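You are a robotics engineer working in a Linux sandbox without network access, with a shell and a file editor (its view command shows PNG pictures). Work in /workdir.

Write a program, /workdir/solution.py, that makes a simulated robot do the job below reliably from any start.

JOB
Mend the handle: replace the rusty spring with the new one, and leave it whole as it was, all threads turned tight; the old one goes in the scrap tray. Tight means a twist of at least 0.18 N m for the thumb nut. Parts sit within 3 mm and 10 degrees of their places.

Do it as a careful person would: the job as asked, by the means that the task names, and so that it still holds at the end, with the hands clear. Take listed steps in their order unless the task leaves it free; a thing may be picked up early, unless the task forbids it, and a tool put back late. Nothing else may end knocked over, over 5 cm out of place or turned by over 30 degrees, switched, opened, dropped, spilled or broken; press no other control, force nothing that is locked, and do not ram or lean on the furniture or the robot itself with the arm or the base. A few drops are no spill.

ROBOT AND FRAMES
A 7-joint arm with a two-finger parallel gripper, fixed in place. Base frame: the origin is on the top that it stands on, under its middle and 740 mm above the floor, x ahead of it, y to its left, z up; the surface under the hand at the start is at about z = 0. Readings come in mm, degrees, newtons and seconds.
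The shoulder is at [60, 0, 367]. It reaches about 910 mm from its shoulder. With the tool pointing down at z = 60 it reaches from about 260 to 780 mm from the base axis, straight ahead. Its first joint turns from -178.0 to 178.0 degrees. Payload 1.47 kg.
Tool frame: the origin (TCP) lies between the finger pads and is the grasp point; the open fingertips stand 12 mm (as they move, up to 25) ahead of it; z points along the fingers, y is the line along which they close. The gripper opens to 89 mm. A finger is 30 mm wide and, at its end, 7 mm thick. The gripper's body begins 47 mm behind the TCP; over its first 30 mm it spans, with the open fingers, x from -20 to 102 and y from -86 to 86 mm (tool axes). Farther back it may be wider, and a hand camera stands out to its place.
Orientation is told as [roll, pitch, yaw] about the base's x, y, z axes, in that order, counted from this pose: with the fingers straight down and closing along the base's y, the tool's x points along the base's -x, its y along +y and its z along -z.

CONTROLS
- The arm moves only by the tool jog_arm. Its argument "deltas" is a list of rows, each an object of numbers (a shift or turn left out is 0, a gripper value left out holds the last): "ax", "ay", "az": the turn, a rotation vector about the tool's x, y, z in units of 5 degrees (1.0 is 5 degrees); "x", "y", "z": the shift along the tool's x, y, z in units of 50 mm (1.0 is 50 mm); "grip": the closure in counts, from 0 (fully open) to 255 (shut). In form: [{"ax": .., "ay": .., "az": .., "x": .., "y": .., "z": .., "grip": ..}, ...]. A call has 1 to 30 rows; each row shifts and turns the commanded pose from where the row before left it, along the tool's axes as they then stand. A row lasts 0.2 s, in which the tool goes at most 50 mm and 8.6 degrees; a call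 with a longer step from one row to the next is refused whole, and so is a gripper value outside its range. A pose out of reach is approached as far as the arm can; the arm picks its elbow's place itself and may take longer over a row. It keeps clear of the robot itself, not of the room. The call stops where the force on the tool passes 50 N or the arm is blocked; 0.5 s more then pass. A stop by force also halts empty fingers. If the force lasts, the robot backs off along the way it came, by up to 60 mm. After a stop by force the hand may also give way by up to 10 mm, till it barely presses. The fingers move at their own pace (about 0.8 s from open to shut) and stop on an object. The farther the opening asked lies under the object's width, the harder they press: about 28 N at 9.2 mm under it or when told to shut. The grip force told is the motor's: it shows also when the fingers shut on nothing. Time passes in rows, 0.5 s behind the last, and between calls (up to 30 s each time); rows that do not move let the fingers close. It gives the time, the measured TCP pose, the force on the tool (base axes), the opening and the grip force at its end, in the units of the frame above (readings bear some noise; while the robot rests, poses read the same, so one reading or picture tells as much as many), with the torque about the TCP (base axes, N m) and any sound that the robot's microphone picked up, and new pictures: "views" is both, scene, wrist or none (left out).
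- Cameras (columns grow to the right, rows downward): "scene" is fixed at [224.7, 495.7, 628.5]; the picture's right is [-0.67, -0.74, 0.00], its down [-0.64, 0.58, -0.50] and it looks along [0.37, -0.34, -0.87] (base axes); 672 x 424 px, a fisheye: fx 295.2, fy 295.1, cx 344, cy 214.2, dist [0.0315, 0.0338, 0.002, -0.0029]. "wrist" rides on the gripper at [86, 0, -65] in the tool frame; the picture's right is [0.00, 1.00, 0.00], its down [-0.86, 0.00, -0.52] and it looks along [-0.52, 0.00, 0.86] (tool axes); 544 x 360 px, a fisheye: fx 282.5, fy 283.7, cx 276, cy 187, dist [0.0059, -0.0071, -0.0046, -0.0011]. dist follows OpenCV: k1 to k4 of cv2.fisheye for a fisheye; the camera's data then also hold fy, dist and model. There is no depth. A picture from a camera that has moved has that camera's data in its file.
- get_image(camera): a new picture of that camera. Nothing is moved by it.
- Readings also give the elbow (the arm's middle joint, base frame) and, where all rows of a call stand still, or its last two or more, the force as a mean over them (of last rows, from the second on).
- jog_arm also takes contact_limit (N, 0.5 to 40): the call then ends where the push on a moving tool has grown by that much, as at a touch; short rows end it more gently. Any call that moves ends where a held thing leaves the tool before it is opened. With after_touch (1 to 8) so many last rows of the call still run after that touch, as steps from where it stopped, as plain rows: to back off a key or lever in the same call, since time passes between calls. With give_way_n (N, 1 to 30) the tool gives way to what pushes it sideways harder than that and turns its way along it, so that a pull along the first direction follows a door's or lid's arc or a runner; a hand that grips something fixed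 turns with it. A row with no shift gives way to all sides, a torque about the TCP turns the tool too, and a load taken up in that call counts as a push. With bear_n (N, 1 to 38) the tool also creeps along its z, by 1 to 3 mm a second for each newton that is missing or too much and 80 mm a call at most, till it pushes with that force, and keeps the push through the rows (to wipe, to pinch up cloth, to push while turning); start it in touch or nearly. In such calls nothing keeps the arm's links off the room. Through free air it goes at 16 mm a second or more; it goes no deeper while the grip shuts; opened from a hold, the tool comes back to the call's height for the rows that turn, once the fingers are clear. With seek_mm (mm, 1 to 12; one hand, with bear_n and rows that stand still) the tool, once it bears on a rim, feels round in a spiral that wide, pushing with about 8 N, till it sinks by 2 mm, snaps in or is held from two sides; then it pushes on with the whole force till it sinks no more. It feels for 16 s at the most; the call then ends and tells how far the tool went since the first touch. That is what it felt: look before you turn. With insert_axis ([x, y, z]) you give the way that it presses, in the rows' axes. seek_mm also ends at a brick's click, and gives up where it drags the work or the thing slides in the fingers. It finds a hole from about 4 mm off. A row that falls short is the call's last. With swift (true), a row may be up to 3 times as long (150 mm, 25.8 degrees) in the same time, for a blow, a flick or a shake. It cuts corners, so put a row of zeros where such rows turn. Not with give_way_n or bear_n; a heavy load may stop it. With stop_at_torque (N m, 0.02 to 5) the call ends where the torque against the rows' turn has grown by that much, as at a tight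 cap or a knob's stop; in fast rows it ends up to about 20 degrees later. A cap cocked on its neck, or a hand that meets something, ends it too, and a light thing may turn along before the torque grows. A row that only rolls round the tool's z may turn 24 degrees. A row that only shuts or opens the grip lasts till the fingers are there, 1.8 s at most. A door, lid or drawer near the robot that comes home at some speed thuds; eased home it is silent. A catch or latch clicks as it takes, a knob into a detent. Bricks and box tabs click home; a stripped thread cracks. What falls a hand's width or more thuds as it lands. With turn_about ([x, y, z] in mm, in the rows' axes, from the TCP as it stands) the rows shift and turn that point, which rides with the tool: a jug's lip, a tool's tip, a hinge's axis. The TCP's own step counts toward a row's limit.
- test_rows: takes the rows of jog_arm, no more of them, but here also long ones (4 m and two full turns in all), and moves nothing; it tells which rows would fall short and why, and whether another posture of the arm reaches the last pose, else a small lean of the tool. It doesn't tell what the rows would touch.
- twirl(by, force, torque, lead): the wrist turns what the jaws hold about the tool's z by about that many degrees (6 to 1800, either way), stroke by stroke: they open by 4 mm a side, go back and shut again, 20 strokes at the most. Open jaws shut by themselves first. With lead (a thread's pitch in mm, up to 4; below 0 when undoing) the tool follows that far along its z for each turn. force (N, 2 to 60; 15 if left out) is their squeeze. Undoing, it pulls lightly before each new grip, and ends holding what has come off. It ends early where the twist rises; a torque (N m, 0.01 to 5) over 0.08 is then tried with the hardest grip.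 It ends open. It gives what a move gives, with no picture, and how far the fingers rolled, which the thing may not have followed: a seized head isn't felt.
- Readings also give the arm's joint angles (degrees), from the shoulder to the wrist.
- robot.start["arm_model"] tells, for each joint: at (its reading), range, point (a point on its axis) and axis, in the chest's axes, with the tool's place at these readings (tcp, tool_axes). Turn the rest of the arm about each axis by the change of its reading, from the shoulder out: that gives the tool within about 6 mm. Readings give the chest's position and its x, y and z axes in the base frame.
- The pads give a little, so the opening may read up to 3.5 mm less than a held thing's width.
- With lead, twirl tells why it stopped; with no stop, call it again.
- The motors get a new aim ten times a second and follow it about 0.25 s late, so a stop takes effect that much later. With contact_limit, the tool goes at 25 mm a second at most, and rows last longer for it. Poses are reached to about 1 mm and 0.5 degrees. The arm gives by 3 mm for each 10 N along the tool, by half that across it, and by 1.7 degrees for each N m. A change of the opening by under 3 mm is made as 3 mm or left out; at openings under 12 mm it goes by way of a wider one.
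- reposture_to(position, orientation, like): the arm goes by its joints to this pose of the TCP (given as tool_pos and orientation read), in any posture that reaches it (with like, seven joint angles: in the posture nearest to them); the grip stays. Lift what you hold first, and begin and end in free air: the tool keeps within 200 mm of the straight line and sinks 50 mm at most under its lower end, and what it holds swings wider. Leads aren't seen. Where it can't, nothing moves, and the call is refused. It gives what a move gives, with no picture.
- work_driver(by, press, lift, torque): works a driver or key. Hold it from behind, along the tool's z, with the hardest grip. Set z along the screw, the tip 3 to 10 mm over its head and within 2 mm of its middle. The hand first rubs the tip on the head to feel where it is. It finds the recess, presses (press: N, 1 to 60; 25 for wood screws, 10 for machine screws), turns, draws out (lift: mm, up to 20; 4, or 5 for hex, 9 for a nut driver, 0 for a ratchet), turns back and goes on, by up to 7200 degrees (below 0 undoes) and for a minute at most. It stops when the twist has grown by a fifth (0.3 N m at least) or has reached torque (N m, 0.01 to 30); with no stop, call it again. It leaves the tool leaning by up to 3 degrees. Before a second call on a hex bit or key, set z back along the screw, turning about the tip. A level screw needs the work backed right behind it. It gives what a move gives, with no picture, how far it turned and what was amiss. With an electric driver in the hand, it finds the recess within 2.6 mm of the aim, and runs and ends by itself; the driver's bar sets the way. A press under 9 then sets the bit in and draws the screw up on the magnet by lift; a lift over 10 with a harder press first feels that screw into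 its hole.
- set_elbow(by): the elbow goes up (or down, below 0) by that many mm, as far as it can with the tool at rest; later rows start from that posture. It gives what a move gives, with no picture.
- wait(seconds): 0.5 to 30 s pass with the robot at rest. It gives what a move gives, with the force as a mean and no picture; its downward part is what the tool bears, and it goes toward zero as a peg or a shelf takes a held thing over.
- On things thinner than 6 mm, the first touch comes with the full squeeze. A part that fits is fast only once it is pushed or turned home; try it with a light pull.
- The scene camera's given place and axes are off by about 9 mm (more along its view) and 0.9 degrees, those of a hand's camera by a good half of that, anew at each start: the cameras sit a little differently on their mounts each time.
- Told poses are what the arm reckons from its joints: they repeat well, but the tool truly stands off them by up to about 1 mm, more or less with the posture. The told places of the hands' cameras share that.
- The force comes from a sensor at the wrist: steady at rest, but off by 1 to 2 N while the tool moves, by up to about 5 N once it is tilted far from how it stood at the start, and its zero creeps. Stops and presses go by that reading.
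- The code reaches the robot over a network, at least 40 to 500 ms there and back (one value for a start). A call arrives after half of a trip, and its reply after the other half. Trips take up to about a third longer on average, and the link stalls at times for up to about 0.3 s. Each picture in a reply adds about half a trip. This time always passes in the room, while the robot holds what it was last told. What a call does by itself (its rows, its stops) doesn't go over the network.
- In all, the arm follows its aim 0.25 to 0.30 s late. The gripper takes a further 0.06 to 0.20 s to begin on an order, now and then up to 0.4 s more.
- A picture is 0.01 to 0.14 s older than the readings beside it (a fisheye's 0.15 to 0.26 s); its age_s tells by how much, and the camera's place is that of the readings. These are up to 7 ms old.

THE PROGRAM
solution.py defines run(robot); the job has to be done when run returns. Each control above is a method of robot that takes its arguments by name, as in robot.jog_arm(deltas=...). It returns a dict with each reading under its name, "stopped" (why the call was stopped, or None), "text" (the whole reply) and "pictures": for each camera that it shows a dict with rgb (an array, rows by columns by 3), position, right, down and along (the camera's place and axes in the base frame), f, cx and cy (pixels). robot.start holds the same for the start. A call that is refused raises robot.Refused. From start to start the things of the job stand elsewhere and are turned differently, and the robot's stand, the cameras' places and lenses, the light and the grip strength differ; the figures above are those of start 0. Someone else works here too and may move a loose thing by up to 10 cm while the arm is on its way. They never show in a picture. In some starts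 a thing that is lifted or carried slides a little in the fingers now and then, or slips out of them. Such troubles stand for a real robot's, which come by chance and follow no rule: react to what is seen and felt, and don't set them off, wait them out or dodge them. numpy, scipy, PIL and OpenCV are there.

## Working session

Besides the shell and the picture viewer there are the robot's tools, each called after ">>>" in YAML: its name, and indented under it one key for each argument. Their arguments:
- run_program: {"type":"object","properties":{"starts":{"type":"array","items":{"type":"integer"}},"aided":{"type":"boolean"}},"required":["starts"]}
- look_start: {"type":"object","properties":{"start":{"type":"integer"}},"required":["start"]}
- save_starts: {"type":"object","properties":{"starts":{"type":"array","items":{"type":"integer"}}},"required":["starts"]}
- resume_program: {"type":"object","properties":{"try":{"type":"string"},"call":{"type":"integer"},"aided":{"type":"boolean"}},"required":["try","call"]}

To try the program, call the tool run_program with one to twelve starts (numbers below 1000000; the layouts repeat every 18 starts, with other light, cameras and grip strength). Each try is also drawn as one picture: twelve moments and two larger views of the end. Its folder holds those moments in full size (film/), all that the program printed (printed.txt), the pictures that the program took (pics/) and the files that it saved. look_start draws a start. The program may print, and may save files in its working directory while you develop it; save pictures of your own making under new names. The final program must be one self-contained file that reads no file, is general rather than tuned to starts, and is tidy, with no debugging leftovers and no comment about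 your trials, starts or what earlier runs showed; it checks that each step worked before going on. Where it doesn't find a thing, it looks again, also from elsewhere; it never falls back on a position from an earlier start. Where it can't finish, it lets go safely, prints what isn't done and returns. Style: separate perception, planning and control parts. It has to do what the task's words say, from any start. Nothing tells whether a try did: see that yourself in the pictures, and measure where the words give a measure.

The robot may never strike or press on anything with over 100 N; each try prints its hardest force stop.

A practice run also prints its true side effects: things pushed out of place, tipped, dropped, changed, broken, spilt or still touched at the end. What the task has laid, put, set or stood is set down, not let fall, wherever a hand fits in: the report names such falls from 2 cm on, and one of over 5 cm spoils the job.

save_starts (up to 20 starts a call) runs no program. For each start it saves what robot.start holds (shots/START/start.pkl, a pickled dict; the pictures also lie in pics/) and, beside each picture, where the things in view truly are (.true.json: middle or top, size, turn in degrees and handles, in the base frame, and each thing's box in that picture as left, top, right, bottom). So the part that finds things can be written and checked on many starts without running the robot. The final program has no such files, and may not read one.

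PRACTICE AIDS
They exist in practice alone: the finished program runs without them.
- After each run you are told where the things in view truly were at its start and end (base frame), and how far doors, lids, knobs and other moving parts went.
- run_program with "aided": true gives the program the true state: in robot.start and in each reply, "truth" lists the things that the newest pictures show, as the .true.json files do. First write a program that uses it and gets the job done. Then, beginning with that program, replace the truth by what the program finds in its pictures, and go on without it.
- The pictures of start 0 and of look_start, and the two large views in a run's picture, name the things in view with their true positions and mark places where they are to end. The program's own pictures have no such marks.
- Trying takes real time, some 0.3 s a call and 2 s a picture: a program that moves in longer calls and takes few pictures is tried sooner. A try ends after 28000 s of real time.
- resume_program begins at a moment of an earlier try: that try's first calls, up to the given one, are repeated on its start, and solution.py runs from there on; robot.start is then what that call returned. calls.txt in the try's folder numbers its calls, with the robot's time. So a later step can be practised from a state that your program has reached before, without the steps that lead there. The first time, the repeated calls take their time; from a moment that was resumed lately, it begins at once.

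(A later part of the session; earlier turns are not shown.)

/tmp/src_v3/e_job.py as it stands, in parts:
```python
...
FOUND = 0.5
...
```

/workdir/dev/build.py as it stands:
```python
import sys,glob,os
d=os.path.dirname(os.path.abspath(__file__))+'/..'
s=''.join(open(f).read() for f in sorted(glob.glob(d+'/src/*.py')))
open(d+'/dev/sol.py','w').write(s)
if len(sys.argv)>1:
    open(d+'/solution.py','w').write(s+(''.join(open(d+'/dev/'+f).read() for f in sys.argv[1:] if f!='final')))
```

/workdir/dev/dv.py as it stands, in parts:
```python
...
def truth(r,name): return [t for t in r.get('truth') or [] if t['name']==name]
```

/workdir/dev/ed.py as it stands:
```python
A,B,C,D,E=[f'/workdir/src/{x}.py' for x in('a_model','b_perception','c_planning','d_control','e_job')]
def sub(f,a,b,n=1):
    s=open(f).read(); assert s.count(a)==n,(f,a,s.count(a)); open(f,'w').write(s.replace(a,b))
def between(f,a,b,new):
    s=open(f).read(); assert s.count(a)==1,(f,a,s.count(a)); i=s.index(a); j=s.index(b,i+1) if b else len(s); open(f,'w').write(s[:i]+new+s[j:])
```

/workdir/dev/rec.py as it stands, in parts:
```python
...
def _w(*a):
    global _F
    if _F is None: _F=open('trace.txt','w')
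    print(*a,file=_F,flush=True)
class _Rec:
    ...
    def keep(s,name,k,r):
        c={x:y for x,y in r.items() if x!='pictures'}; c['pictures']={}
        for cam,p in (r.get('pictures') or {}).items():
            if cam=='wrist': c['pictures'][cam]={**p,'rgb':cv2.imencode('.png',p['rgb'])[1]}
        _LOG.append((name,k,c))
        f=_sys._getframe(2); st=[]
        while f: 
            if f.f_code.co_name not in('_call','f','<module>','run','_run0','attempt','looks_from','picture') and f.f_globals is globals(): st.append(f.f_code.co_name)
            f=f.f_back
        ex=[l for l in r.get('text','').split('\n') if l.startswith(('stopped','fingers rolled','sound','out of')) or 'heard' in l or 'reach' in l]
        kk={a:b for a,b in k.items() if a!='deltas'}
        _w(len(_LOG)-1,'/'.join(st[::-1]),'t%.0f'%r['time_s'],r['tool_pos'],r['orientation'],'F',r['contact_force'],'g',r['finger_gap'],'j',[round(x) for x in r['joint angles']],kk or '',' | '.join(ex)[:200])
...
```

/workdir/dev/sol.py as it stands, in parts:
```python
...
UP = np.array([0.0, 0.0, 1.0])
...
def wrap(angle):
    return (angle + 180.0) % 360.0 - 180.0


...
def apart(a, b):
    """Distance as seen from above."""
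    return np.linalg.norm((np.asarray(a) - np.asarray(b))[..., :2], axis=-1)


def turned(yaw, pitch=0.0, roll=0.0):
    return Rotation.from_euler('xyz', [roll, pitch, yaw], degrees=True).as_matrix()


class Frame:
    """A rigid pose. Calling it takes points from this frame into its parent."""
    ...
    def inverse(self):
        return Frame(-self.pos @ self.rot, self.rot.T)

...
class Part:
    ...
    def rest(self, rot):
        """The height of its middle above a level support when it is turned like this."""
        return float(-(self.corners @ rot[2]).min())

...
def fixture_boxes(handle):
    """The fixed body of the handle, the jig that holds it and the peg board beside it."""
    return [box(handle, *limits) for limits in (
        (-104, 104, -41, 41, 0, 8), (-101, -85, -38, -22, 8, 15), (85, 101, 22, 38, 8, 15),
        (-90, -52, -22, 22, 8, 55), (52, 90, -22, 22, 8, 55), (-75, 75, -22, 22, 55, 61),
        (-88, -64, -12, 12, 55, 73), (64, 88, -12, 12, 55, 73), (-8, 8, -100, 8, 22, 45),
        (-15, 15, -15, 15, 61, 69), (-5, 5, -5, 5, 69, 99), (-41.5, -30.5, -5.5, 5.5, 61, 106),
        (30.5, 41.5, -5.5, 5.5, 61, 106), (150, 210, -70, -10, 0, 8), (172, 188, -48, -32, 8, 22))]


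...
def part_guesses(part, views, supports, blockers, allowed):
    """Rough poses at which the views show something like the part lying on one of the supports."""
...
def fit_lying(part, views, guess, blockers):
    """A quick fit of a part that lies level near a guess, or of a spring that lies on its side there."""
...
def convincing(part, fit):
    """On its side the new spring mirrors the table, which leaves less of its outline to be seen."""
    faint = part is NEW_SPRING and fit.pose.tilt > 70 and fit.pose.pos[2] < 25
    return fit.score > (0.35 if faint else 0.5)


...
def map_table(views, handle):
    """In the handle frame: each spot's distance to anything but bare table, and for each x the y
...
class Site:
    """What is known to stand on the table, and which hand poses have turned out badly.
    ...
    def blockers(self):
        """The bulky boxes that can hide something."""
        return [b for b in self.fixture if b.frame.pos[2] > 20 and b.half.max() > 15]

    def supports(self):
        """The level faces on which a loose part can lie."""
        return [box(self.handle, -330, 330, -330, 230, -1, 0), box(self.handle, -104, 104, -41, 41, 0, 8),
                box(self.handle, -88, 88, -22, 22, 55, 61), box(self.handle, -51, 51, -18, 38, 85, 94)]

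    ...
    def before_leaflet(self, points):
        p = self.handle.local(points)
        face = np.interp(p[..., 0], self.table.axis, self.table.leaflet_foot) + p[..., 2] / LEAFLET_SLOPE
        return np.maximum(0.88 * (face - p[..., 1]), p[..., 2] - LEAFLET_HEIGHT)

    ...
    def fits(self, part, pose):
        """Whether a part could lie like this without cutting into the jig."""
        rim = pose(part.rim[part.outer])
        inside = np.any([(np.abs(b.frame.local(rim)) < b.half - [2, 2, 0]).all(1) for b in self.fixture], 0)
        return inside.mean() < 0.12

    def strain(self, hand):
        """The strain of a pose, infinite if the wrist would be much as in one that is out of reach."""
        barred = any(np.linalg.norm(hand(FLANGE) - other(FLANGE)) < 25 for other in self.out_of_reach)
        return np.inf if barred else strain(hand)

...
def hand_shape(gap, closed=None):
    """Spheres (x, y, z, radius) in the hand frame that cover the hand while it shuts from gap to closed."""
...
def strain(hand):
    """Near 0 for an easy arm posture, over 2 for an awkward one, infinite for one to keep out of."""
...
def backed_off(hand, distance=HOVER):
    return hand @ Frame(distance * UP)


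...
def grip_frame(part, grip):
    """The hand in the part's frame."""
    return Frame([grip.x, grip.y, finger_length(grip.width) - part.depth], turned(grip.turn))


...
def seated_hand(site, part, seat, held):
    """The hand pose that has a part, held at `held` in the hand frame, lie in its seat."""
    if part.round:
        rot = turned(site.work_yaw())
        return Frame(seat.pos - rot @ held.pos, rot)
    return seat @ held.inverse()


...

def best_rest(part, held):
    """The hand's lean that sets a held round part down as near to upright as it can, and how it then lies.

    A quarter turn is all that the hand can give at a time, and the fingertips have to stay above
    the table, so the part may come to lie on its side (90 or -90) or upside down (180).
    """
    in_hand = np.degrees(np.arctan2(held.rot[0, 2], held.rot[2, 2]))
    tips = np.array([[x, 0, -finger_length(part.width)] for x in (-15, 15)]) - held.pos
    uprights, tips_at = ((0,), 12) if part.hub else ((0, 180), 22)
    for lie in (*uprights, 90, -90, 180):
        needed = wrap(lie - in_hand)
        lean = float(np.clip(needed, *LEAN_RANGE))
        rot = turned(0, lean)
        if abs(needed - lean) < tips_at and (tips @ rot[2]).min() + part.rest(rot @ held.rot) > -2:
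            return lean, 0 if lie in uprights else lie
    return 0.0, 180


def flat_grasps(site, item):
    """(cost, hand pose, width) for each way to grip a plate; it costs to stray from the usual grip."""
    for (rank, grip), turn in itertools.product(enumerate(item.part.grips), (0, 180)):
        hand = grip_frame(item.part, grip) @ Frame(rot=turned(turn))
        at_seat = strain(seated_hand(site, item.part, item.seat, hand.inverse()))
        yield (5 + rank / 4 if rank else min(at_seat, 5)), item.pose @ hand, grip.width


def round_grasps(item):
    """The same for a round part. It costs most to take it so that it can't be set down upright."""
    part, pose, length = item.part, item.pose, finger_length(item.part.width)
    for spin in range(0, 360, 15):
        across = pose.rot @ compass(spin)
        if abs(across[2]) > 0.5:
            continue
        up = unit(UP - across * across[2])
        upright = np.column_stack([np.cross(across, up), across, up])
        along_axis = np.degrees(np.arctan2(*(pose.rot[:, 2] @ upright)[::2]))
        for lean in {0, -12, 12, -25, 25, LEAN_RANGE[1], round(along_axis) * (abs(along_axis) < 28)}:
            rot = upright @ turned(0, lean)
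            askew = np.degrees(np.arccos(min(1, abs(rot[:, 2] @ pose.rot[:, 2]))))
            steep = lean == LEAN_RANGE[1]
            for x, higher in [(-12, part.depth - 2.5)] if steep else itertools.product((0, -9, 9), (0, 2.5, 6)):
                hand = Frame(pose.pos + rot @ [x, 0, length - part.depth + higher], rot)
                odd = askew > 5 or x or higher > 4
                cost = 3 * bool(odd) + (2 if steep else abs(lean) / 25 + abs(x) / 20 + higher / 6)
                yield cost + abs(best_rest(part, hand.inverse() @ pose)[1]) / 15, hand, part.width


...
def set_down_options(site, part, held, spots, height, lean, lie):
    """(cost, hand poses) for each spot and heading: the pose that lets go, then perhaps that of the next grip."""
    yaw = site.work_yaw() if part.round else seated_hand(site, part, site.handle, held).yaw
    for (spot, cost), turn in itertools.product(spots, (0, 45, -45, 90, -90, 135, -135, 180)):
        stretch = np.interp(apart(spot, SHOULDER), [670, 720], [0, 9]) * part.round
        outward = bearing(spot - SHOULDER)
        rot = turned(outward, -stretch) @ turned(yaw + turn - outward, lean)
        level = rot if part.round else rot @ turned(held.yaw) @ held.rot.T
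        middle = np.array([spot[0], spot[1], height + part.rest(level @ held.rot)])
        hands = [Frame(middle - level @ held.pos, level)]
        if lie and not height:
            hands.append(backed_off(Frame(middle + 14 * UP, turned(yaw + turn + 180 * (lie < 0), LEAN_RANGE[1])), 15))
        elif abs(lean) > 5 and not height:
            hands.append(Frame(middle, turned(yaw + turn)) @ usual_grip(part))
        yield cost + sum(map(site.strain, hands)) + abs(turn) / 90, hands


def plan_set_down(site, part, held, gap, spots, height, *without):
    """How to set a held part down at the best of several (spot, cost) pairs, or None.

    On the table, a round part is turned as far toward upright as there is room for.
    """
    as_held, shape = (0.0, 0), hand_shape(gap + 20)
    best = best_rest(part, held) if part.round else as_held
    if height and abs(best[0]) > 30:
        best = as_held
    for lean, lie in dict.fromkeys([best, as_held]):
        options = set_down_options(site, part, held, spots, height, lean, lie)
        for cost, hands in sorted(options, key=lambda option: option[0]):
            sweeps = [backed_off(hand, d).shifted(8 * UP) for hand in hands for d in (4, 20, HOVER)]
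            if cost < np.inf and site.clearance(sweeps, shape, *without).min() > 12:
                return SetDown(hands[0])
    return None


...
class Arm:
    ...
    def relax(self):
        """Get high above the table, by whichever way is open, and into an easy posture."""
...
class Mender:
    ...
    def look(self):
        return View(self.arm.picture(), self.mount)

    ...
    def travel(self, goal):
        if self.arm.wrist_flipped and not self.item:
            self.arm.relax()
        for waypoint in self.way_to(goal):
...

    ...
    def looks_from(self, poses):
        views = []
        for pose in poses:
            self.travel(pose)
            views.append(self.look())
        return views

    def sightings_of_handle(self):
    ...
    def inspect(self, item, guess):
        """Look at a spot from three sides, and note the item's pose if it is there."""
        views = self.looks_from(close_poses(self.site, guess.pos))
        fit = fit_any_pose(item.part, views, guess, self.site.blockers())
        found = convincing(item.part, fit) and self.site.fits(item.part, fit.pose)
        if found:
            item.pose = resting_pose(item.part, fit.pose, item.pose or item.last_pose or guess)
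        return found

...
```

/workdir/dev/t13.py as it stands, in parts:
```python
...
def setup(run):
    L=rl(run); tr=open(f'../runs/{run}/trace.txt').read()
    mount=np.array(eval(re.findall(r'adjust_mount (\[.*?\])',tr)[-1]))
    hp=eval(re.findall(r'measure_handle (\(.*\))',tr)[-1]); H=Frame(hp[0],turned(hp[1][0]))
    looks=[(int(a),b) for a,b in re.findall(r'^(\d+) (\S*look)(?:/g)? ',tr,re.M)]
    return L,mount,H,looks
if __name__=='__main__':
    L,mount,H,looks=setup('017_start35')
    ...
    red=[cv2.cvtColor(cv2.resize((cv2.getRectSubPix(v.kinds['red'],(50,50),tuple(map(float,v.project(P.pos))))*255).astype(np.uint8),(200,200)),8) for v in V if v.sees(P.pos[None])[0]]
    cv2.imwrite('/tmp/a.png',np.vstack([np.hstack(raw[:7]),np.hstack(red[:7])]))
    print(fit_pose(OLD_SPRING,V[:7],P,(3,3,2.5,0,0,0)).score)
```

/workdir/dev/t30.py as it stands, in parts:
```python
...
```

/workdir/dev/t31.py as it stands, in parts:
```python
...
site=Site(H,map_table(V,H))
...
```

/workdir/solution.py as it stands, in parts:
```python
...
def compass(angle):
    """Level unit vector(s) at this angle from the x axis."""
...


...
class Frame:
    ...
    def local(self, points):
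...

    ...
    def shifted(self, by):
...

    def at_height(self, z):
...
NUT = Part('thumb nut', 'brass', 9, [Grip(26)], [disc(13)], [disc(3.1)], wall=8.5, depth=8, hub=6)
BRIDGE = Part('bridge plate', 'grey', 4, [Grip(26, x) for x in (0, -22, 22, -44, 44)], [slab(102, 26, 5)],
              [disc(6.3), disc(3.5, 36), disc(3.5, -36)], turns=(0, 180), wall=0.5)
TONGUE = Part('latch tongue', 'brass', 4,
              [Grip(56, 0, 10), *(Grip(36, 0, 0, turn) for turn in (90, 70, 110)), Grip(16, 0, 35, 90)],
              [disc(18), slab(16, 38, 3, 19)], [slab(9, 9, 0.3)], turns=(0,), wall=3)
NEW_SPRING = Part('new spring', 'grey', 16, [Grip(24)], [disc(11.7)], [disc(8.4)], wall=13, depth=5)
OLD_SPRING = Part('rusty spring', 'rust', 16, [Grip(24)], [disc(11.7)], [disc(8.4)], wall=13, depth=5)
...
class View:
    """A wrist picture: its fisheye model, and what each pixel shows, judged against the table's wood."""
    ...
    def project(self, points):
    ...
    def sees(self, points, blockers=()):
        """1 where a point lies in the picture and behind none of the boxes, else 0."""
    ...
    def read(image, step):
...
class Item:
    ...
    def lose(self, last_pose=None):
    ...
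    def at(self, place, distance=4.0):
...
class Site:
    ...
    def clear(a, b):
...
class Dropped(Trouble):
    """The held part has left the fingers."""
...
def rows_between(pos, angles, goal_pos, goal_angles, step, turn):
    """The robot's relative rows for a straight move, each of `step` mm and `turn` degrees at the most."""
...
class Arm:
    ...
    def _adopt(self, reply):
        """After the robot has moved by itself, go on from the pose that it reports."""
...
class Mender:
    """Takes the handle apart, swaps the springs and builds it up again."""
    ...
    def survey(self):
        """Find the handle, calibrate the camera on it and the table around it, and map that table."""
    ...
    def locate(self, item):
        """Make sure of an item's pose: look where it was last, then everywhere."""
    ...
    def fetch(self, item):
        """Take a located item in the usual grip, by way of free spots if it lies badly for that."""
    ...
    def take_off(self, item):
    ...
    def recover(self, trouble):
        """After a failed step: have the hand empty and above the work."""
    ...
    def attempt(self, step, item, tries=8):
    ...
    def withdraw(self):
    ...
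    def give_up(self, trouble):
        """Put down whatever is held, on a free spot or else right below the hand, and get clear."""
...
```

```bash
cd /workdir/dev && cat > e6.py <<'EOF'
from ed import *
sub(A,"(-8, 8, -100, 8, 22, 45)","(-8, 8, -94, 8, 19, 35)")
sub(E,"found = convincing(item.part, fit) and self.site.fits(item.part, fit.pose)","found = convincing(item.part, fit) and (fit.score > 0.75 or self.site.fits(item.part, fit.pose))")
sub(E,'''        views = []
        for pose in poses:
            self.travel(pose)
            views.append(self.look())
        return views
''','''        """A picture from each pose, or from as near to it as the arm gets."""
        views = []
        for pose in poses:
            try:
                self.travel(pose)
                views.append(self.look())
            except Cramped:
                views.append(self.look())
                self.arm.relax()
        return views
''')
between(C,"def flat_grasps(site, item):","def round_grasps(item):",'''def flat_grasps(site, item):
    """(cost, hand pose, width) for each way to grip a plate; it costs to stray from the usual grip.

    A plate that leans on something has room below it, so the hand need not be square to it.
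    """
    leans = [(0, 0)] if item.pose.tilt < 5 else list(itertools.product((0, -25, 25), (0, -14, 14, -28, 28)))
    for (rank, grip), turn, (pitch, roll) in itertools.product(enumerate(item.part.grips), (0, 180), leans):
        square = grip_frame(item.part, grip) @ Frame(rot=turned(turn))
        at_seat = strain(seated_hand(site, item.part, item.seat, square.inverse()))
        deeper = grip.width / 2 * abs(np.sin(np.radians(roll)))
        hand = backed_off(Frame([grip.x, grip.y, 0], square.rot @ turned(0, pitch, roll)), square.pos[2] - deeper)
        cost = 5 + rank / 4 + abs(pitch) / 25 + abs(roll) / 10 if rank or pitch or roll else min(at_seat, 5)
        yield cost, item.pose @ hand, grip.width


''')
sub(C,'''        level = rot if part.round else rot @ turned(held.yaw) @ held.rot.T
        middle = np.array([spot[0], spot[1], height + part.rest(level @ held.rot)])
        hands = [Frame(middle - level @ held.pos, level)]
''','''        middle = np.array([spot[0], spot[1], height + part.rest(rot @ held.rot)])
        hands = [Frame(middle - rot @ held.pos, rot)]
''')
sub(C,"        elif abs(lean) > 5 and not height:","        elif abs(lean) > 5 and part.round and not height:")
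sub(C,'''    On the table, a round part is turned as far toward upright as there is room for.
    """
    as_held, shape = (0.0, 0), hand_shape(gap + 20)
    best = best_rest(part, held) if part.round else as_held
''','''    On the table, it is turned as far toward upright as there is room for.
    """
    as_held, shape = (0.0, 0), hand_shape(gap + 20)
    best = best_rest(part, held) if part.round else (-pitch_in_hand(held), 0)
''')
sub(C,'''def best_rest(part, held):''','''def pitch_in_hand(held):
    """How far a held part is tipped about the line along which the fingers close."""
    return float(np.degrees(np.arctan2(held.rot[0, 2], held.rot[2, 2])))


def best_rest(part, held):''')
sub(C,'''    in_hand = np.degrees(np.arctan2(held.rot[0, 2], held.rot[2, 2]))
''','')
sub(C,"needed = wrap(lie - in_hand)","needed = wrap(lie - pitch_in_hand(held))")
EOF
python3 e6.py && python3 build.py && python3 t31.py | grep -v '^ \[\|^\[\['
```

```text
cand (array([ 473.2, -312.2,   14.7]), array([-29.9,   0. ,   0. ])) 0.4954462579874205
any (array([ 473.7, -312.3,   20.1]), array([-31.4,  19.5,  10.7])) 0.8452503490082005 True 0.617405891418457
true (array([ 473.6, -312.5,   20.6]), array([-31.4,  19.7,   6.4])) 0.8431791439652443 True
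((array([ 443.6, -297.2,   57. ]), array([148.6, -19.7,  -6.4])), 42)
((array([-12.3, -81.1,  65.5]), array([-164.8,   -6. ,    0. ])), array([ -0., -60.,   0.])) 0.18810415267944336
[array([ -0., -60.,   0.]), array([ 30., -52.,   0.]), array([ 52., -30.,   0.]), array([ 22., -13.,   0.]), array([25., -0.,  0.]), array([ 13., -22.,   0.]), array([  0., -25.,   0.]), array([52., 30.,  0.])]
```

```bash
cd /workdir/dev && cat > droptest.py <<'EOF'


# ---- development: drop one part again and again near the jig, and recover it
_PLAN=__PLAN__
def _run0(robot):
    m=Mender(robot); m.survey(); s=m.site; arm=m.arm
    rng=np.random.default_rng(int(abs(np.sum(robot.start['pictures']['wrist']['rgb'].astype(int))))+__SEED__)
    order=[*s.nuts,s.bridge,s.tongue,s.old_spring]; by=dict(nut=s.nuts[0],bridge=s.bridge,tongue=s.tongue,old=s.old_spring,new=s.new_spring)
    res=[]
    import builtins; said=[]
    globals()['print']=lambda *a,**k: builtins.print(*a,**k) if k.get('file') else (said.append(a[0]),_w('   # SAID',*a))
    def grab(it): m.locate(it); m.fetch(it)
    try:
      for name,count in _PLAN:
        it=by[name]
        for o in order[:order.index(it)+1 if it in order else 5]:
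            if o.pose is not None and o.at(o.seat): m.attempt(m.take_off,o)
        for k in range(count):
            try: m.attempt(grab,it)
            except Trouble as t: res.append(f'{name}:GRABFAIL@{len(_LOG)}'); m.recover(t); break
            ang=rng.uniform(-200,20); r=rng.uniform(10,60) if rng.random()<.55 else rng.uniform(60,115)
            d=s.handle.rot@compass(ang); base=seated_hand(s,it.part,it.seat,m.held).at_height(150)
            twist=rng.uniform(-45,45)*r/110; sign=rng.choice([-1,1])
            p=Frame(base.pos+d*r,turned(base.yaw+twist)); j=int(rng.integers(2))
            try:
                m.travel(p.shifted(-sign*d*60))
                rows=rows_between(arm.aim_pos,arm.aim_angles,p.pos+sign*d*40,arm.aim_angles,25.1,8); rows[j]['grip']=int((88.9-arm.gap-12)/.349)
                arm._adopt(robot.jog_arm(deltas=rows)); arm.grip(14)
            except Trouble as t: _w('   # natural',t)
            _w('   # DROP',name,k); n0=len(_LOG); said.clear(); last=arm.hand@m.held; m.item=None; it.lose(last)
            try:
                m.recover(Dropped('x')); m.attempt(m.search,it); q=s.handle.inverse()@it.pose
                where=f'{np.round(q.pos).astype(int).tolist()}t{q.tilt:.0f}'.replace(' ','')
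                _w('   # FOUND',name,where)
                m.attempt(lambda i:(m.take_off(i),m.locate(i)),it)
                if said or len(_LOG)-n0>150: res.append(f'{name}{where}+{len(said)}/{len(_LOG)-n0}@{n0}')
                _w('   # DONE',name,where,len(said),len(_LOG)-n0)
            except Trouble as t:
                res.append(f'{name}:FAIL@{n0} {t}'); _w('   # FAIL',name,t); m.give_up(t); s.items.remove(it); it.pose=None; break
      m.withdraw()
    finally:
        builtins.print(' '.join(res))
EOF
cat > mk.sh <<'EOF'
#!/bin/bash
# mk.sh PLAN SEED
cd /workdir && python3 dev/build.py rec.py droptest.py && sed -i "s/__PLAN__/$1/; s/__SEED__/$2/" solution.py && python3 -m py_compile solution.py
EOF
chmod +x mk.sh; ./mk.sh "[('bridge',6),('tongue',4)]" 0
```

```text
(no output)
```

>>> run_program:
  starts: [0,1,2,3,5,6]
  aided: true

```text
start 0: the program ran to its end; ended at 3318 s after 1442 calls; force stops 0; side effects: none; picture: runs/028_start0/film.png
truly, at the start (base frame, mm): new spring middle [494.0, 161.0, 8.0], turned -41.0 degrees; latch tongue middle [448.0, 33.0, 87.0], turned -135.0 degrees; bridge plate middle [441.0, 40.0, 92.0], turned -135.0 degrees; thumb nut middle [466.0, 66.0, 102.0], turned -135.0 degrees; thumb nut middle [415.0, 15.0, 102.0], turned -135.0 degrees; handle scrap top [561.0, 210.0, 4.0], turned -132.0 degrees; handle leaflet middle [563.0, -108.0, 133.0], turned -134.0 degrees; scrap tray middle [561.0, 210.0, 12.0], turned -132.0 degrees
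truly, at the end (base frame, mm): spring seat middle [441.0, 40.0, 65.0], turned -135.0 degrees; new spring middle [494.0, 161.0, 8.0], turned -41.0 degrees; latch tongue middle [441.0, 122.0, 7.0], turned -114.0 degrees; bridge plate middle [362.0, 42.0, 8.0], turned 175.0 degrees; thumb nut middle [440.0, 267.0, 8.0], turned 36.0 degrees; thumb nut middle [413.0, 181.0, 8.0], turned 41.0 degrees; rusty spring middle [441.0, 40.0, 77.0], turned -135.0 degrees; handle scrap top [561.0, 210.0, 4.0], turned -132.0 degrees; handle leaflet middle [563.0, -108.0, 133.0], turned -134.0 degrees; blue lock lever middle [140.0, -270.0, 23.0], turned -135.0 degrees; green lock lever middle [98.0, -228.0, 23.0], turned -135.0 degrees; red lock lever middle [183.0, -313.0, 23.0], turned -135.0 degrees; scrap tray middle [561.0, 210.0, 12.0], turned -132.0 degrees
bridge:FAIL@201 the bridge plate was not found tongue:FAIL@1004 the latch tongue was not found

start 1: the program ran to its end; ended at 2898 s after 1137 calls; force stops 0; side effects: none; picture: runs/028_start1/film.png
truly, at the start (base frame, mm): spring seat middle [340.0, -183.0, 65.0], turned 180.0 degrees; new spring middle [168.0, -247.0, 8.0], turned -31.0 degrees; latch tongue middle [340.0, -193.0, 87.0], turned 180.0 degrees; bridge plate middle [340.0, -183.0, 92.0], turned -180.0 degrees; thumb nut middle [376.0, -183.0, 102.0], turned -180.0 degrees; thumb nut middle [304.0, -183.0, 102.0], turned -180.0 degrees; rusty spring middle [340.0, -183.0, 77.0], turned 180.0 degrees; handle scrap top [545.0, -148.0, 4.0], turned -177.0 degrees; scrap tray middle [545.0, -148.0, 12.0], turned -177.0 degrees
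truly, at the end (base frame, mm): spring seat middle [340.0, -183.0, 65.0], turned -174.0 degrees; new spring middle [168.0, -247.0, 8.0], turned -31.0 degrees; latch tongue middle [274.0, -280.0, 2.0], turned 144.0 degrees; bridge plate middle [284.0, -100.0, 6.0], turned 111.0 degrees; thumb nut middle [521.0, -23.0, 8.0], turned -53.0 degrees; thumb nut middle [440.0, -62.0, 8.0], turned -178.0 degrees; rusty spring middle [341.0, -183.0, 77.0], turned -179.0 degrees; handle scrap top [545.0, -148.0, 4.0], turned -177.0 degrees; handle leaflet middle [218.0, -429.0, 133.0], turned -170.0 degrees; scrap tray middle [545.0, -148.0, 12.0], turned -177.0 degrees; red lock lever middle [-92.0, -251.0, 23.0], turned -180.0 degrees; blue lock lever middle [-92.0, -190.0, 23.0], turned 180.0 degrees; green lock lever middle [-92.0, -130.0, 23.0], turned 180.0 degrees
bridge:FAIL@99 the bridge plate was not found

start 2: the program ran to its end; ended at 2696 s after 1180 calls; force stops 0; side effects: none; picture: runs/028_start2/film.png
truly, at the start (base frame, mm): new spring middle [322.0, 250.0, 8.0], turned -151.0 degrees; latch tongue middle [293.0, 390.0, 87.0], turned -90.0 degrees; bridge plate middle [283.0, 390.0, 92.0], turned -90.0 degrees; thumb nut middle [283.0, 426.0, 102.0], turned -90.0 degrees; thumb nut middle [283.0, 354.0, 102.0], turned -90.0 degrees; handle scrap top [248.0, 595.0, 4.0], turned -87.0 degrees; handle leaflet middle [530.0, 475.0, 133.0], turned -81.0 degrees
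truly, at the end (base frame, mm): spring seat middle [282.0, 390.0, 65.0], turned -90.0 degrees; new spring middle [322.0, 250.0, 8.0], turned -151.0 degrees; latch tongue middle [228.0, 304.0, 6.0], turned 157.0 degrees; bridge plate middle [147.0, 423.0, 10.0], turned -69.0 degrees; thumb nut middle [179.0, 334.0, 10.0], turned -92.0 degrees; thumb nut middle [153.0, 451.0, 10.0], turned 121.0 degrees; rusty spring middle [282.0, 390.0, 77.0], turned -90.0 degrees; handle scrap top [248.0, 595.0, 4.0], turned -87.0 degrees; green lock lever middle [230.0, -42.0, 23.0], turned -90.0 degrees; blue lock lever middle [290.0, -42.0, 23.0], turned -90.0 degrees; red lock lever middle [351.0, -42.0, 23.0], turned -90.0 degrees; handle leaflet middle [530.0, 475.0, 133.0], turned -81.0 degrees; scrap tray middle [248.0, 595.0, 12.0], turned -87.0 degrees; white lock lever middle [232.0, -142.0, 23.0], turned -90.0 degrees; black lock lever middle [291.0, -142.0, 23.0], turned -90.0 degrees
bridge:FAIL@203 the bridge plate was not found tongue:FAIL@868 the latch tongue was not found

start 3: the program ran to its end; ended at 3542 s after 1751 calls; force stops 0; side effects: none; picture: runs/028_start3/film.png
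truly, at the start (base frame, mm): spring seat middle [490.0, -283.0, 65.0], turned 180.0 degrees; new spring middle [535.0, -337.0, 8.0], turned 91.0 degrees; latch tongue middle [490.0, -293.0, 87.0], turned 180.0 degrees; bridge plate middle [490.0, -283.0, 92.0], turned -180.0 degrees; thumb nut middle [526.0, -283.0, 102.0], turned -180.0 degrees; thumb nut middle [454.0, -283.0, 102.0], turned -180.0 degrees; handle scrap top [695.0, -248.0, 4.0], turned -177.0 degrees; handle leaflet middle [466.0, -486.0, 133.0], turned 179.0 degrees; scrap tray middle [695.0, -248.0, 12.0], turned -177.0 degrees
truly, at the end (base frame, mm): spring seat middle [491.0, -283.0, 65.0], turned 179.0 degrees; new spring middle [532.0, -336.0, 8.0], turned 134.0 degrees; latch tongue middle [457.0, -205.0, 2.0], turned -23.0 degrees; bridge plate middle [542.0, -365.0, 2.0], turned 172.0 degrees; thumb nut middle [430.0, -162.0, 8.0], turned 173.0 degrees; thumb nut middle [550.0, -162.0, 8.0], turned 179.0 degrees; rusty spring middle [489.0, -285.0, 77.0], turned 164.0 degrees; handle scrap top [695.0, -248.0, 4.0], turned -177.0 degrees; handle leaflet middle [465.0, -487.0, 133.0], turned 179.0 degrees; scrap tray middle [695.0, -248.0, 12.0], turned -177.0 degrees
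bridge:FAIL@99 the bridge plate was not found tongue[125,-48,4]t8+1/188@744 tongue[13,-3,89]t38+3/226@951

start 5: the program ran to its end; ended at 3721 s after 1708 calls; force stops 0; side effects: none; picture: runs/028_start5/film.png
truly, at the start (base frame, mm): new spring middle [295.0, 84.0, 8.0], turned -152.0 degrees; latch tongue middle [306.0, -38.0, 87.0], turned -135.0 degrees; bridge plate middle [299.0, -30.0, 92.0], turned -135.0 degrees; thumb nut middle [325.0, -5.0, 102.0], turned -135.0 degrees; thumb nut middle [274.0, -56.0, 102.0], turned -135.0 degrees; handle scrap top [419.0, 139.0, 4.0], turned -132.0 degrees; handle leaflet middle [476.0, -160.0, 133.0], turned -134.0 degrees; scrap tray middle [419.0, 139.0, 12.0], turned -132.0 degrees
truly, at the end (base frame, mm): spring seat middle [299.0, -31.0, 65.0], turned -139.0 degrees; new spring middle [300.0, 87.0, 8.0], turned -155.0 degrees; latch tongue middle [346.0, -59.0, 7.0], turned -176.0 degrees; bridge plate middle [169.0, 71.0, 2.0], turned -124.0 degrees; thumb nut middle [356.0, 281.0, 8.0], turned -134.0 degrees; thumb nut middle [314.0, 210.0, 8.0], turned 45.0 degrees; rusty spring middle [298.0, -28.0, 77.0], turned -167.0 degrees; handle scrap top [419.0, 139.0, 4.0], turned -132.0 degrees; handle leaflet middle [476.0, -160.0, 133.0], turned -134.0 degrees; red lock lever middle [42.0, -384.0, 23.0], turned -135.0 degrees; blue lock lever middle [-2.0, -341.0, 23.0], turned -135.0 degrees; green lock lever middle [-44.0, -298.0, 23.0], turned -135.0 degrees; black lock lever middle [-71.0, -412.0, 23.0], turned -135.0 degrees; white lock lever middle [-113.0, -371.0, 23.0], turned -135.0 degrees
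bridge:FAIL@102 the bridge plate was not found tongue:FAIL@1245 the latch tongue was not found

start 6: the program ran to its end; ended at 4336 s after 1662 calls; force stops 0; side effects: none; picture: runs/028_start6/film.png
truly, at the start (base frame, mm): spring seat middle [510.0, 183.0, 65.0], turned 0.0 degrees; new spring middle [484.0, 215.0, 16.0], turned -13.0 degrees; latch tongue middle [510.0, 193.0, 87.0], turned 0.0 degrees; bridge plate middle [510.0, 183.0, 92.0], turned 0.0 degrees; thumb nut middle [474.0, 183.0, 102.0], turned 0.0 degrees; thumb nut middle [546.0, 183.0, 102.0], turned 0.0 degrees; rusty spring middle [510.0, 183.0, 77.0], turned 0.0 degrees; handle scrap top [305.0, 148.0, 4.0], turned 3.0 degrees; scrap tray middle [305.0, 148.0, 12.0], turned 3.0 degrees; handle leaflet middle [516.0, 433.0, 133.0], turned -1.0 degrees
truly, at the end (base frame, mm): spring seat middle [510.0, 182.0, 65.0], turned -2.0 degrees; new spring middle [457.0, 217.0, 16.0], turned 117.0 degrees; latch tongue middle [623.0, 122.0, 2.0], turned 7.0 degrees; bridge plate middle [546.0, 132.0, 22.0], turned 171.0 degrees; thumb nut middle [489.0, 22.0, 8.0], turned 48.0 degrees; thumb nut middle [579.0, 48.0, 8.0], turned 63.0 degrees; rusty spring middle [510.0, 181.0, 77.0], turned -2.0 degrees; handle scrap top [305.0, 148.0, 4.0], turned 3.0 degrees; handle leaflet middle [516.0, 433.0, 133.0], turned -1.0 degrees; green lock lever middle [942.0, 130.0, 23.0], turned 0.0 degrees; blue lock lever middle [942.0, 189.0, 23.0], turned 0.0 degrees; scrap tray middle [305.0, 148.0, 12.0], turned 3.0 degrees; red lock lever middle [942.0, 250.0, 23.0], turned 0.0 degrees
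bridge:FAIL@345 the bridge plate was not found tongue:GRABFAIL@1636
```

```bash
cd /workdir && cp dev/solution_v5.py solution.py && for s in 0 1 2 3 5 6; do echo "== $s"; grep -h "# DROP\|# FOUND\|# DONE\|# FAIL\|# natural" runs/028_start$s/trace.txt | grep -v "DROP\|FOUND" | cut -c6-70 | tr '\n' ';'; echo; done
cd dev && cat > t33.py <<'EOF'
from t13 import *
import sys
def cases(run):
    L,mount,H,looks=setup(run); tr=open(f'../runs/{run}/trace.txt').read().split('\n'); out=[]; n=0; cur=None
    for l in tr:
        m=re.match(r'(\d+) ',l)
        if m: n=int(m.group(1))
        if '# DROP' in l: cur=dict(run=run,name=l.split()[2],n0=n,res='?',n1=len(L)); out.append(cur)
        if '# FOUND' in l: cur['found']=l.split()[3]; cur['nf']=n
        if '# FAIL' in l or '# DONE' in l: cur['res']=l.split()[1]; cur['n1']=n
    for c in out: c['looks']=[(i,nm) for i,nm in looks if c['n0']<i<=c['n1']]
    return L,mount,H,out
NAME=dict(bridge='bridge plate',tongue='latch tongue',nut='thumb nut',old='rusty spring',new='new spring')
PART=dict(bridge=BRIDGE,tongue=TONGUE,nut=NUT,old=OLD_SPRING,new=NEW_SPRING)
def rawcrop(rep,v,pos,size=250,mm=75,txt=''):
    c=v.project(pos); r=int(mm*v.focal[0]/np.linalg.norm(v.camera.pos-pos))
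    im=cv2.resize(cv2.getRectSubPix(rep['pictures']['wrist']['rgb'][:,:,::-1].copy(),(2*r,2*r),tuple(map(float,c))),(size,size),interpolation=cv2.INTER_CUBIC)
    return cv2.putText(im,txt,(2,14),0,.45,(0,255,0),1)
if __name__=='__main__':
    rows=[]
    for run in sys.argv[1:]:
        L,mount,H,cs=cases(run)
        for c in cs:
            if c['res']!='FAIL': continue
            ts=[t for i,_ in c['looks'][:10] for t in truth(L[i][2],NAME[c['name']])]
            if not ts: print(run,c['name'],'unseen'); continue
            t=ts[0]; pos=np.array(t['centre']); print(run,c['name'],c['n0'],np.round(H.local(pos)),t['size'],round(wrap(t['yaw']-H.yaw)))
            vs=[(i,View(L[i][2],mount)) for i,_ in c['looks'][:10]]
            vs=[(i,v) for i,v in vs if v.sees(pos[None])[0]]
            vs=[vs[k] for k in np.linspace(0,len(vs)-1,3).astype(int)]
            rows.append(np.hstack([rawcrop(L[i][2],v,pos,txt=f'{run[4:]} {i}') for i,v in vs]))
    if len(rows)%2: rows.append(rows[0]*0)
    cv2.imwrite('/tmp/a.png',np.vstack([np.hstack(rows[i:i+2]) for i in range(0,len(rows),2)]))
EOF
python3 t33.py 028_start{0,1,2,3,5,6}
```

```text
== 0
natural the part slipped out of the fingers;DONE bridge [2,-139,2]t0 0 61;FAIL bridge the bridge plate was not found;DONE tongue [31,-156,2]t0 0 61;FAIL tongue the latch tongue was not found;
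== 1
FAIL bridge the bridge plate was not found;DONE tongue [-20,105,2]t0 0 61;DONE tongue [-40,-80,2]t0 0 61;DONE tongue [-121,-79,2]t0 0 61;DONE tongue [72,105,2]t0 0 61;
== 2
DONE bridge [53,-131,2]t0 0 61;FAIL bridge the bridge plate was not found;FAIL tongue the latch tongue was not found;
== 3
natural the part slipped out of the fingers;FAIL bridge the bridge plate was not found;DONE tongue [125,-48,4]t8 1 188;DONE tongue [13,-3,89]t38 3 226;DONE tongue [36,87,2]t0 0 61;DONE tongue [30,-87,2]t0 0 61;
== 5
natural the arm did not reach its pose;FAIL bridge the bridge plate was not found;DONE tongue [64,-73,2]t0 0 63;DONE tongue [46,95,2]t0 0 61;DONE tongue [-49,-84,2]t0 0 63;FAIL tongue the latch tongue was not found;
== 6
DONE bridge [-46,83,2]t0 0 61;DONE bridge [48,-79,19]t20 0 78;FAIL bridge the bridge plate was not found;DONE tongue [-55,89,2]t0 0 61;DONE tongue [145,118,2]t0 0 61;DONE tongue [114,-70,2]t0 0 61;
028_start0 bridge 200 [ 53. -56.   8.] [102.0, 26.0, 4.0] -50
028_start0 tongue 1003 [-59. -57.   7.] [36.0, 56.0, 4.0] 21
028_start1 bridge 98 [ 56. -83.   6.] [102.0, 26.0, 4.0] -69
028_start2 bridge 202 [ -33. -135.   10.] [102.0, 26.0, 4.0] 21
028_start2 tongue 867 [ 98. -61.   5.] [36.0, 56.0, 4.0] -115
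028_start3 bridge 98 [-52.  82.   2.] [102.0, 26.0, 4.0] -8
028_start5 bridge 101 [  58. -108.   13.] [102.0, 26.0, 4.0] -56
028_start5 tongue 1244 [-17.  62.   6.] [36.0, 56.0, 4.0] -34
028_start6 bridge 344 [ 38. -50.  22.] [102.0, 26.0, 4.0] 169
```

View /tmp/a.png

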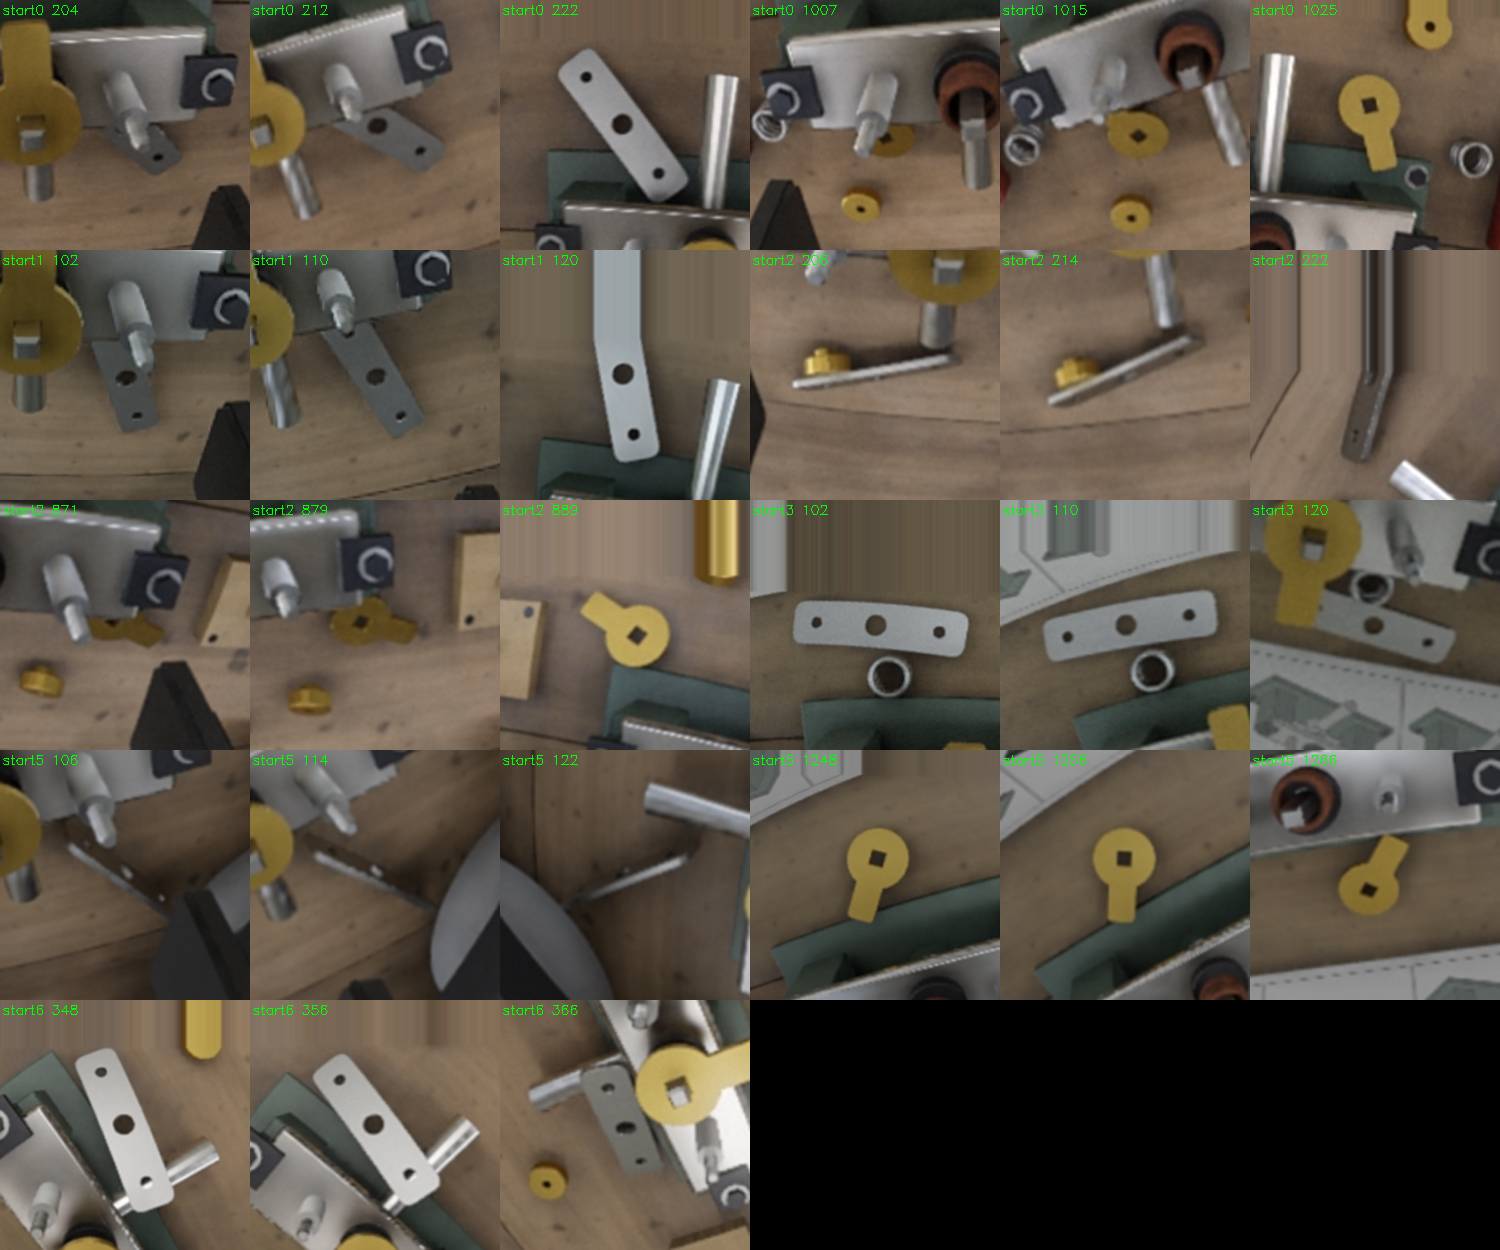

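```bash
cd /workdir/dev && cat > t34.py <<'EOF'
from t33 import *
import sol
def pp(F,H): q=H.inverse()@F; return f'{np.round(q.pos).astype(int).tolist()}{np.round(q.angles).astype(int).tolist()}'.replace(' ','')
def make_site(L,mount,H,c,looks):
    V0=[View(L[i][2],mount) for i,n in looks if 'survey' in n][-10:-3]
    site=Site(H,map_table(V0,H)); T={}
    for l in L[:c['n0']]:
        if l[2].get('pictures'):
            ns=[t for t in l[2].get('truth') or [] if t['name']=='thumb nut']
            for t in l[2].get('truth') or []: T[t['name']]=t
            if len(ns)==2: T['nuts']=ns
    def fr(t,part): 
        f=Frame(t['centre'],turned(t['yaw']))
        if part is NUT: f=f.shifted(3*UP)
        if part is TONGUE: f=f@Frame([0,-10,0])
        return f
    for it,t in zip(site.nuts,T['nuts']): it.pose=fr(t,NUT)
    for it in site.items[2:]:
        if it.part.name in T: it.pose=fr(T[it.part.name],it.part)
    it=dict(bridge=site.bridge,tongue=site.tongue,nut=site.nuts[0],old=site.old_spring,new=site.new_spring)[c['name']]; it.lose()
    return site,it
def all_cases(runs,only=None):
    for run in runs:
        L,mount,H,cs=cases(run); looks=setup(run)[3]
        for c in cs:
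            if only and c['res'] not in only: continue
            ts=[t for i,_ in c['looks'][:10] for t in truth(L[i][2],NAME[c['name']])]
            if not ts: continue
            site,it=make_site(L,mount,H,c,looks)
            yield c,L,mount,site,it,np.array(ts[0]['centre'])
if __name__=='__main__':
  for c,L,mount,site,it,pos in all_cases([f'028_start{s}' for s in (0,1,2,3,5,6)],['FAIL']):
    H=site.handle; print('==',c['run'],c['name'],np.round(H.local(pos)))
    V=[View(L[i][2],mount) for i,_ in c['looks'][3:10]]
    def allowed(p): return site.before_leaflet(p)>0
    gs=part_guesses(it.part,V,site.supports(),site.blockers(),allowed)
    print('  leaflet',site.before_leaflet(pos[None]).round())
    for g in gs:
        f=fit_lying(it.part,V,g,site.blockers())
        if apart(g.pos,pos)<40 or f.score>.3: print('  ',pp(g,H),'->',pp(f.pose,H),round(f.score,2),site.fits(it.part,f.pose))
EOF
python3 t34.py
```

```text
== 028_start0 bridge [ 53. -56.   8.]
  leaflet [137.]
   [-52,-26,10][0,0,0] -> [-49,-27,5][0,0,0] 0.54 False
   [-50,-26,2][0,0,0] -> [-49,-27,3][0,0,0] 0.55 False
   [-210,-389,2][0,0,0] -> [-210,-389,2][0,0,0] 0.37 True
   [-236,-389,2][0,0,0] -> [-235,-389,2][1,0,0] 0.31 True
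   [-170,-389,2][0,0,0] -> [-170,-389,2][0,0,0] 0.38 True
== 028_start0 tongue [-59. -57.   7.]
  leaflet [134.]
   [-52,-65,10][30,0,0] -> [-54,-67,6][23,0,0] 0.75 False
   [-56,-68,2][15,0,0] -> [-54,-67,5][22,0,0] 0.76 False
   [-164,-167,2][120,0,0] -> [-162,-168,5][120,0,0] 0.35 True
   [-63,-50,2][-135,0,0] -> [-64,-48,2][-136,0,0] 0.31 False
== 028_start1 bridge [ 56. -83.   6.]
  leaflet [188.]
   [-52,-26,10][0,0,0] -> [-49,-28,5][0,0,0] 0.56 False
   [-191,-390,2][0,0,0] -> [-189,-391,2][0,0,0] 0.35 True
   [-171,-390,2][0,0,0] -> [-171,-391,2][0,0,0] 0.4 True
   [-50,-26,2][0,0,0] -> [-50,-28,4][0,0,0] 0.57 False
== 028_start2 bridge [ -33. -135.   10.]
  leaflet [258.]
   [-52,-26,10][0,0,0] -> [-49,-27,6][0,0,0] 0.54 False
   [55,-26,10][0,0,0] -> [50,-26,6][0,0,0] 0.45 False
   [-51,-26,2][0,0,0] -> [-49,-27,4][0,0,0] 0.56 False
   [1,-26,10][0,0,0] -> [2,-26,9][0,0,0] 0.38 True
   [58,-26,2][0,0,0] -> [51,-27,3][0,0,0] 0.47 False
== 028_start2 tongue [ 98. -61.   5.]
  leaflet [210.]
   [91,-56,2][-120,0,0] -> [90,-56,3][-115,0,0] 0.75 True
   [88,-55,10][-120,0,0] -> [89,-56,4][-115,0,0] 0.73 True
== 028_start3 bridge [-52.  82.   2.]
  leaflet [24.]
   [-52,-26,10][0,0,0] -> [-49,-27,5][0,0,0] 0.55 False
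   [55,-26,10][0,0,0] -> [50,-27,6][0,0,0] 0.47 False
   [-51,-26,2][0,0,0] -> [-50,-28,3][0,0,0] 0.57 False
   [58,-26,2][0,0,0] -> [51,-27,4][0,0,0] 0.49 False
== 028_start5 bridge [  58. -108.   13.]
  leaflet [207.]
   [-50,-28,10][0,0,0] -> [-49,-27,7][0,0,0] 0.4 False
   [-50,-32,2][0,0,0] -> [-50,-28,3][0,0,0] 0.42 False
== 028_start5 tongue [-17.  62.   6.]
  leaflet [54.]
   [-14,70,10][150,0,0] -> [-13,70,7][145,0,0] 0.76 True
   [-14,70,2][150,0,0] -> [-13,70,5][145,0,0] 0.77 True
   [-264,-186,2][135,0,0] -> [-267,-181,7][135,0,0] 0.38 True
   [-183,-167,2][120,0,0] -> [-182,-168,5][118,0,0] 0.3 True
   [-24,54,2][-60,0,0] -> [-31,55,4][-74,0,0] 0.32 True
== 028_start6 bridge [ 38. -50.  22.]
  leaflet [188.]
   [-55,-26,10][0,0,0] -> [-49,-27,7][0,0,0] 0.56 False
   [-60,-27,2][0,0,0] -> [-50,-27,4][0,0,0] 0.58 False
   [-147,-390,2][0,0,0] -> [-148,-391,2][0,0,0] 0.35 True
   [-167,-390,2][0,0,0] -> [-166,-391,2][0,0,0] 0.34 True
```

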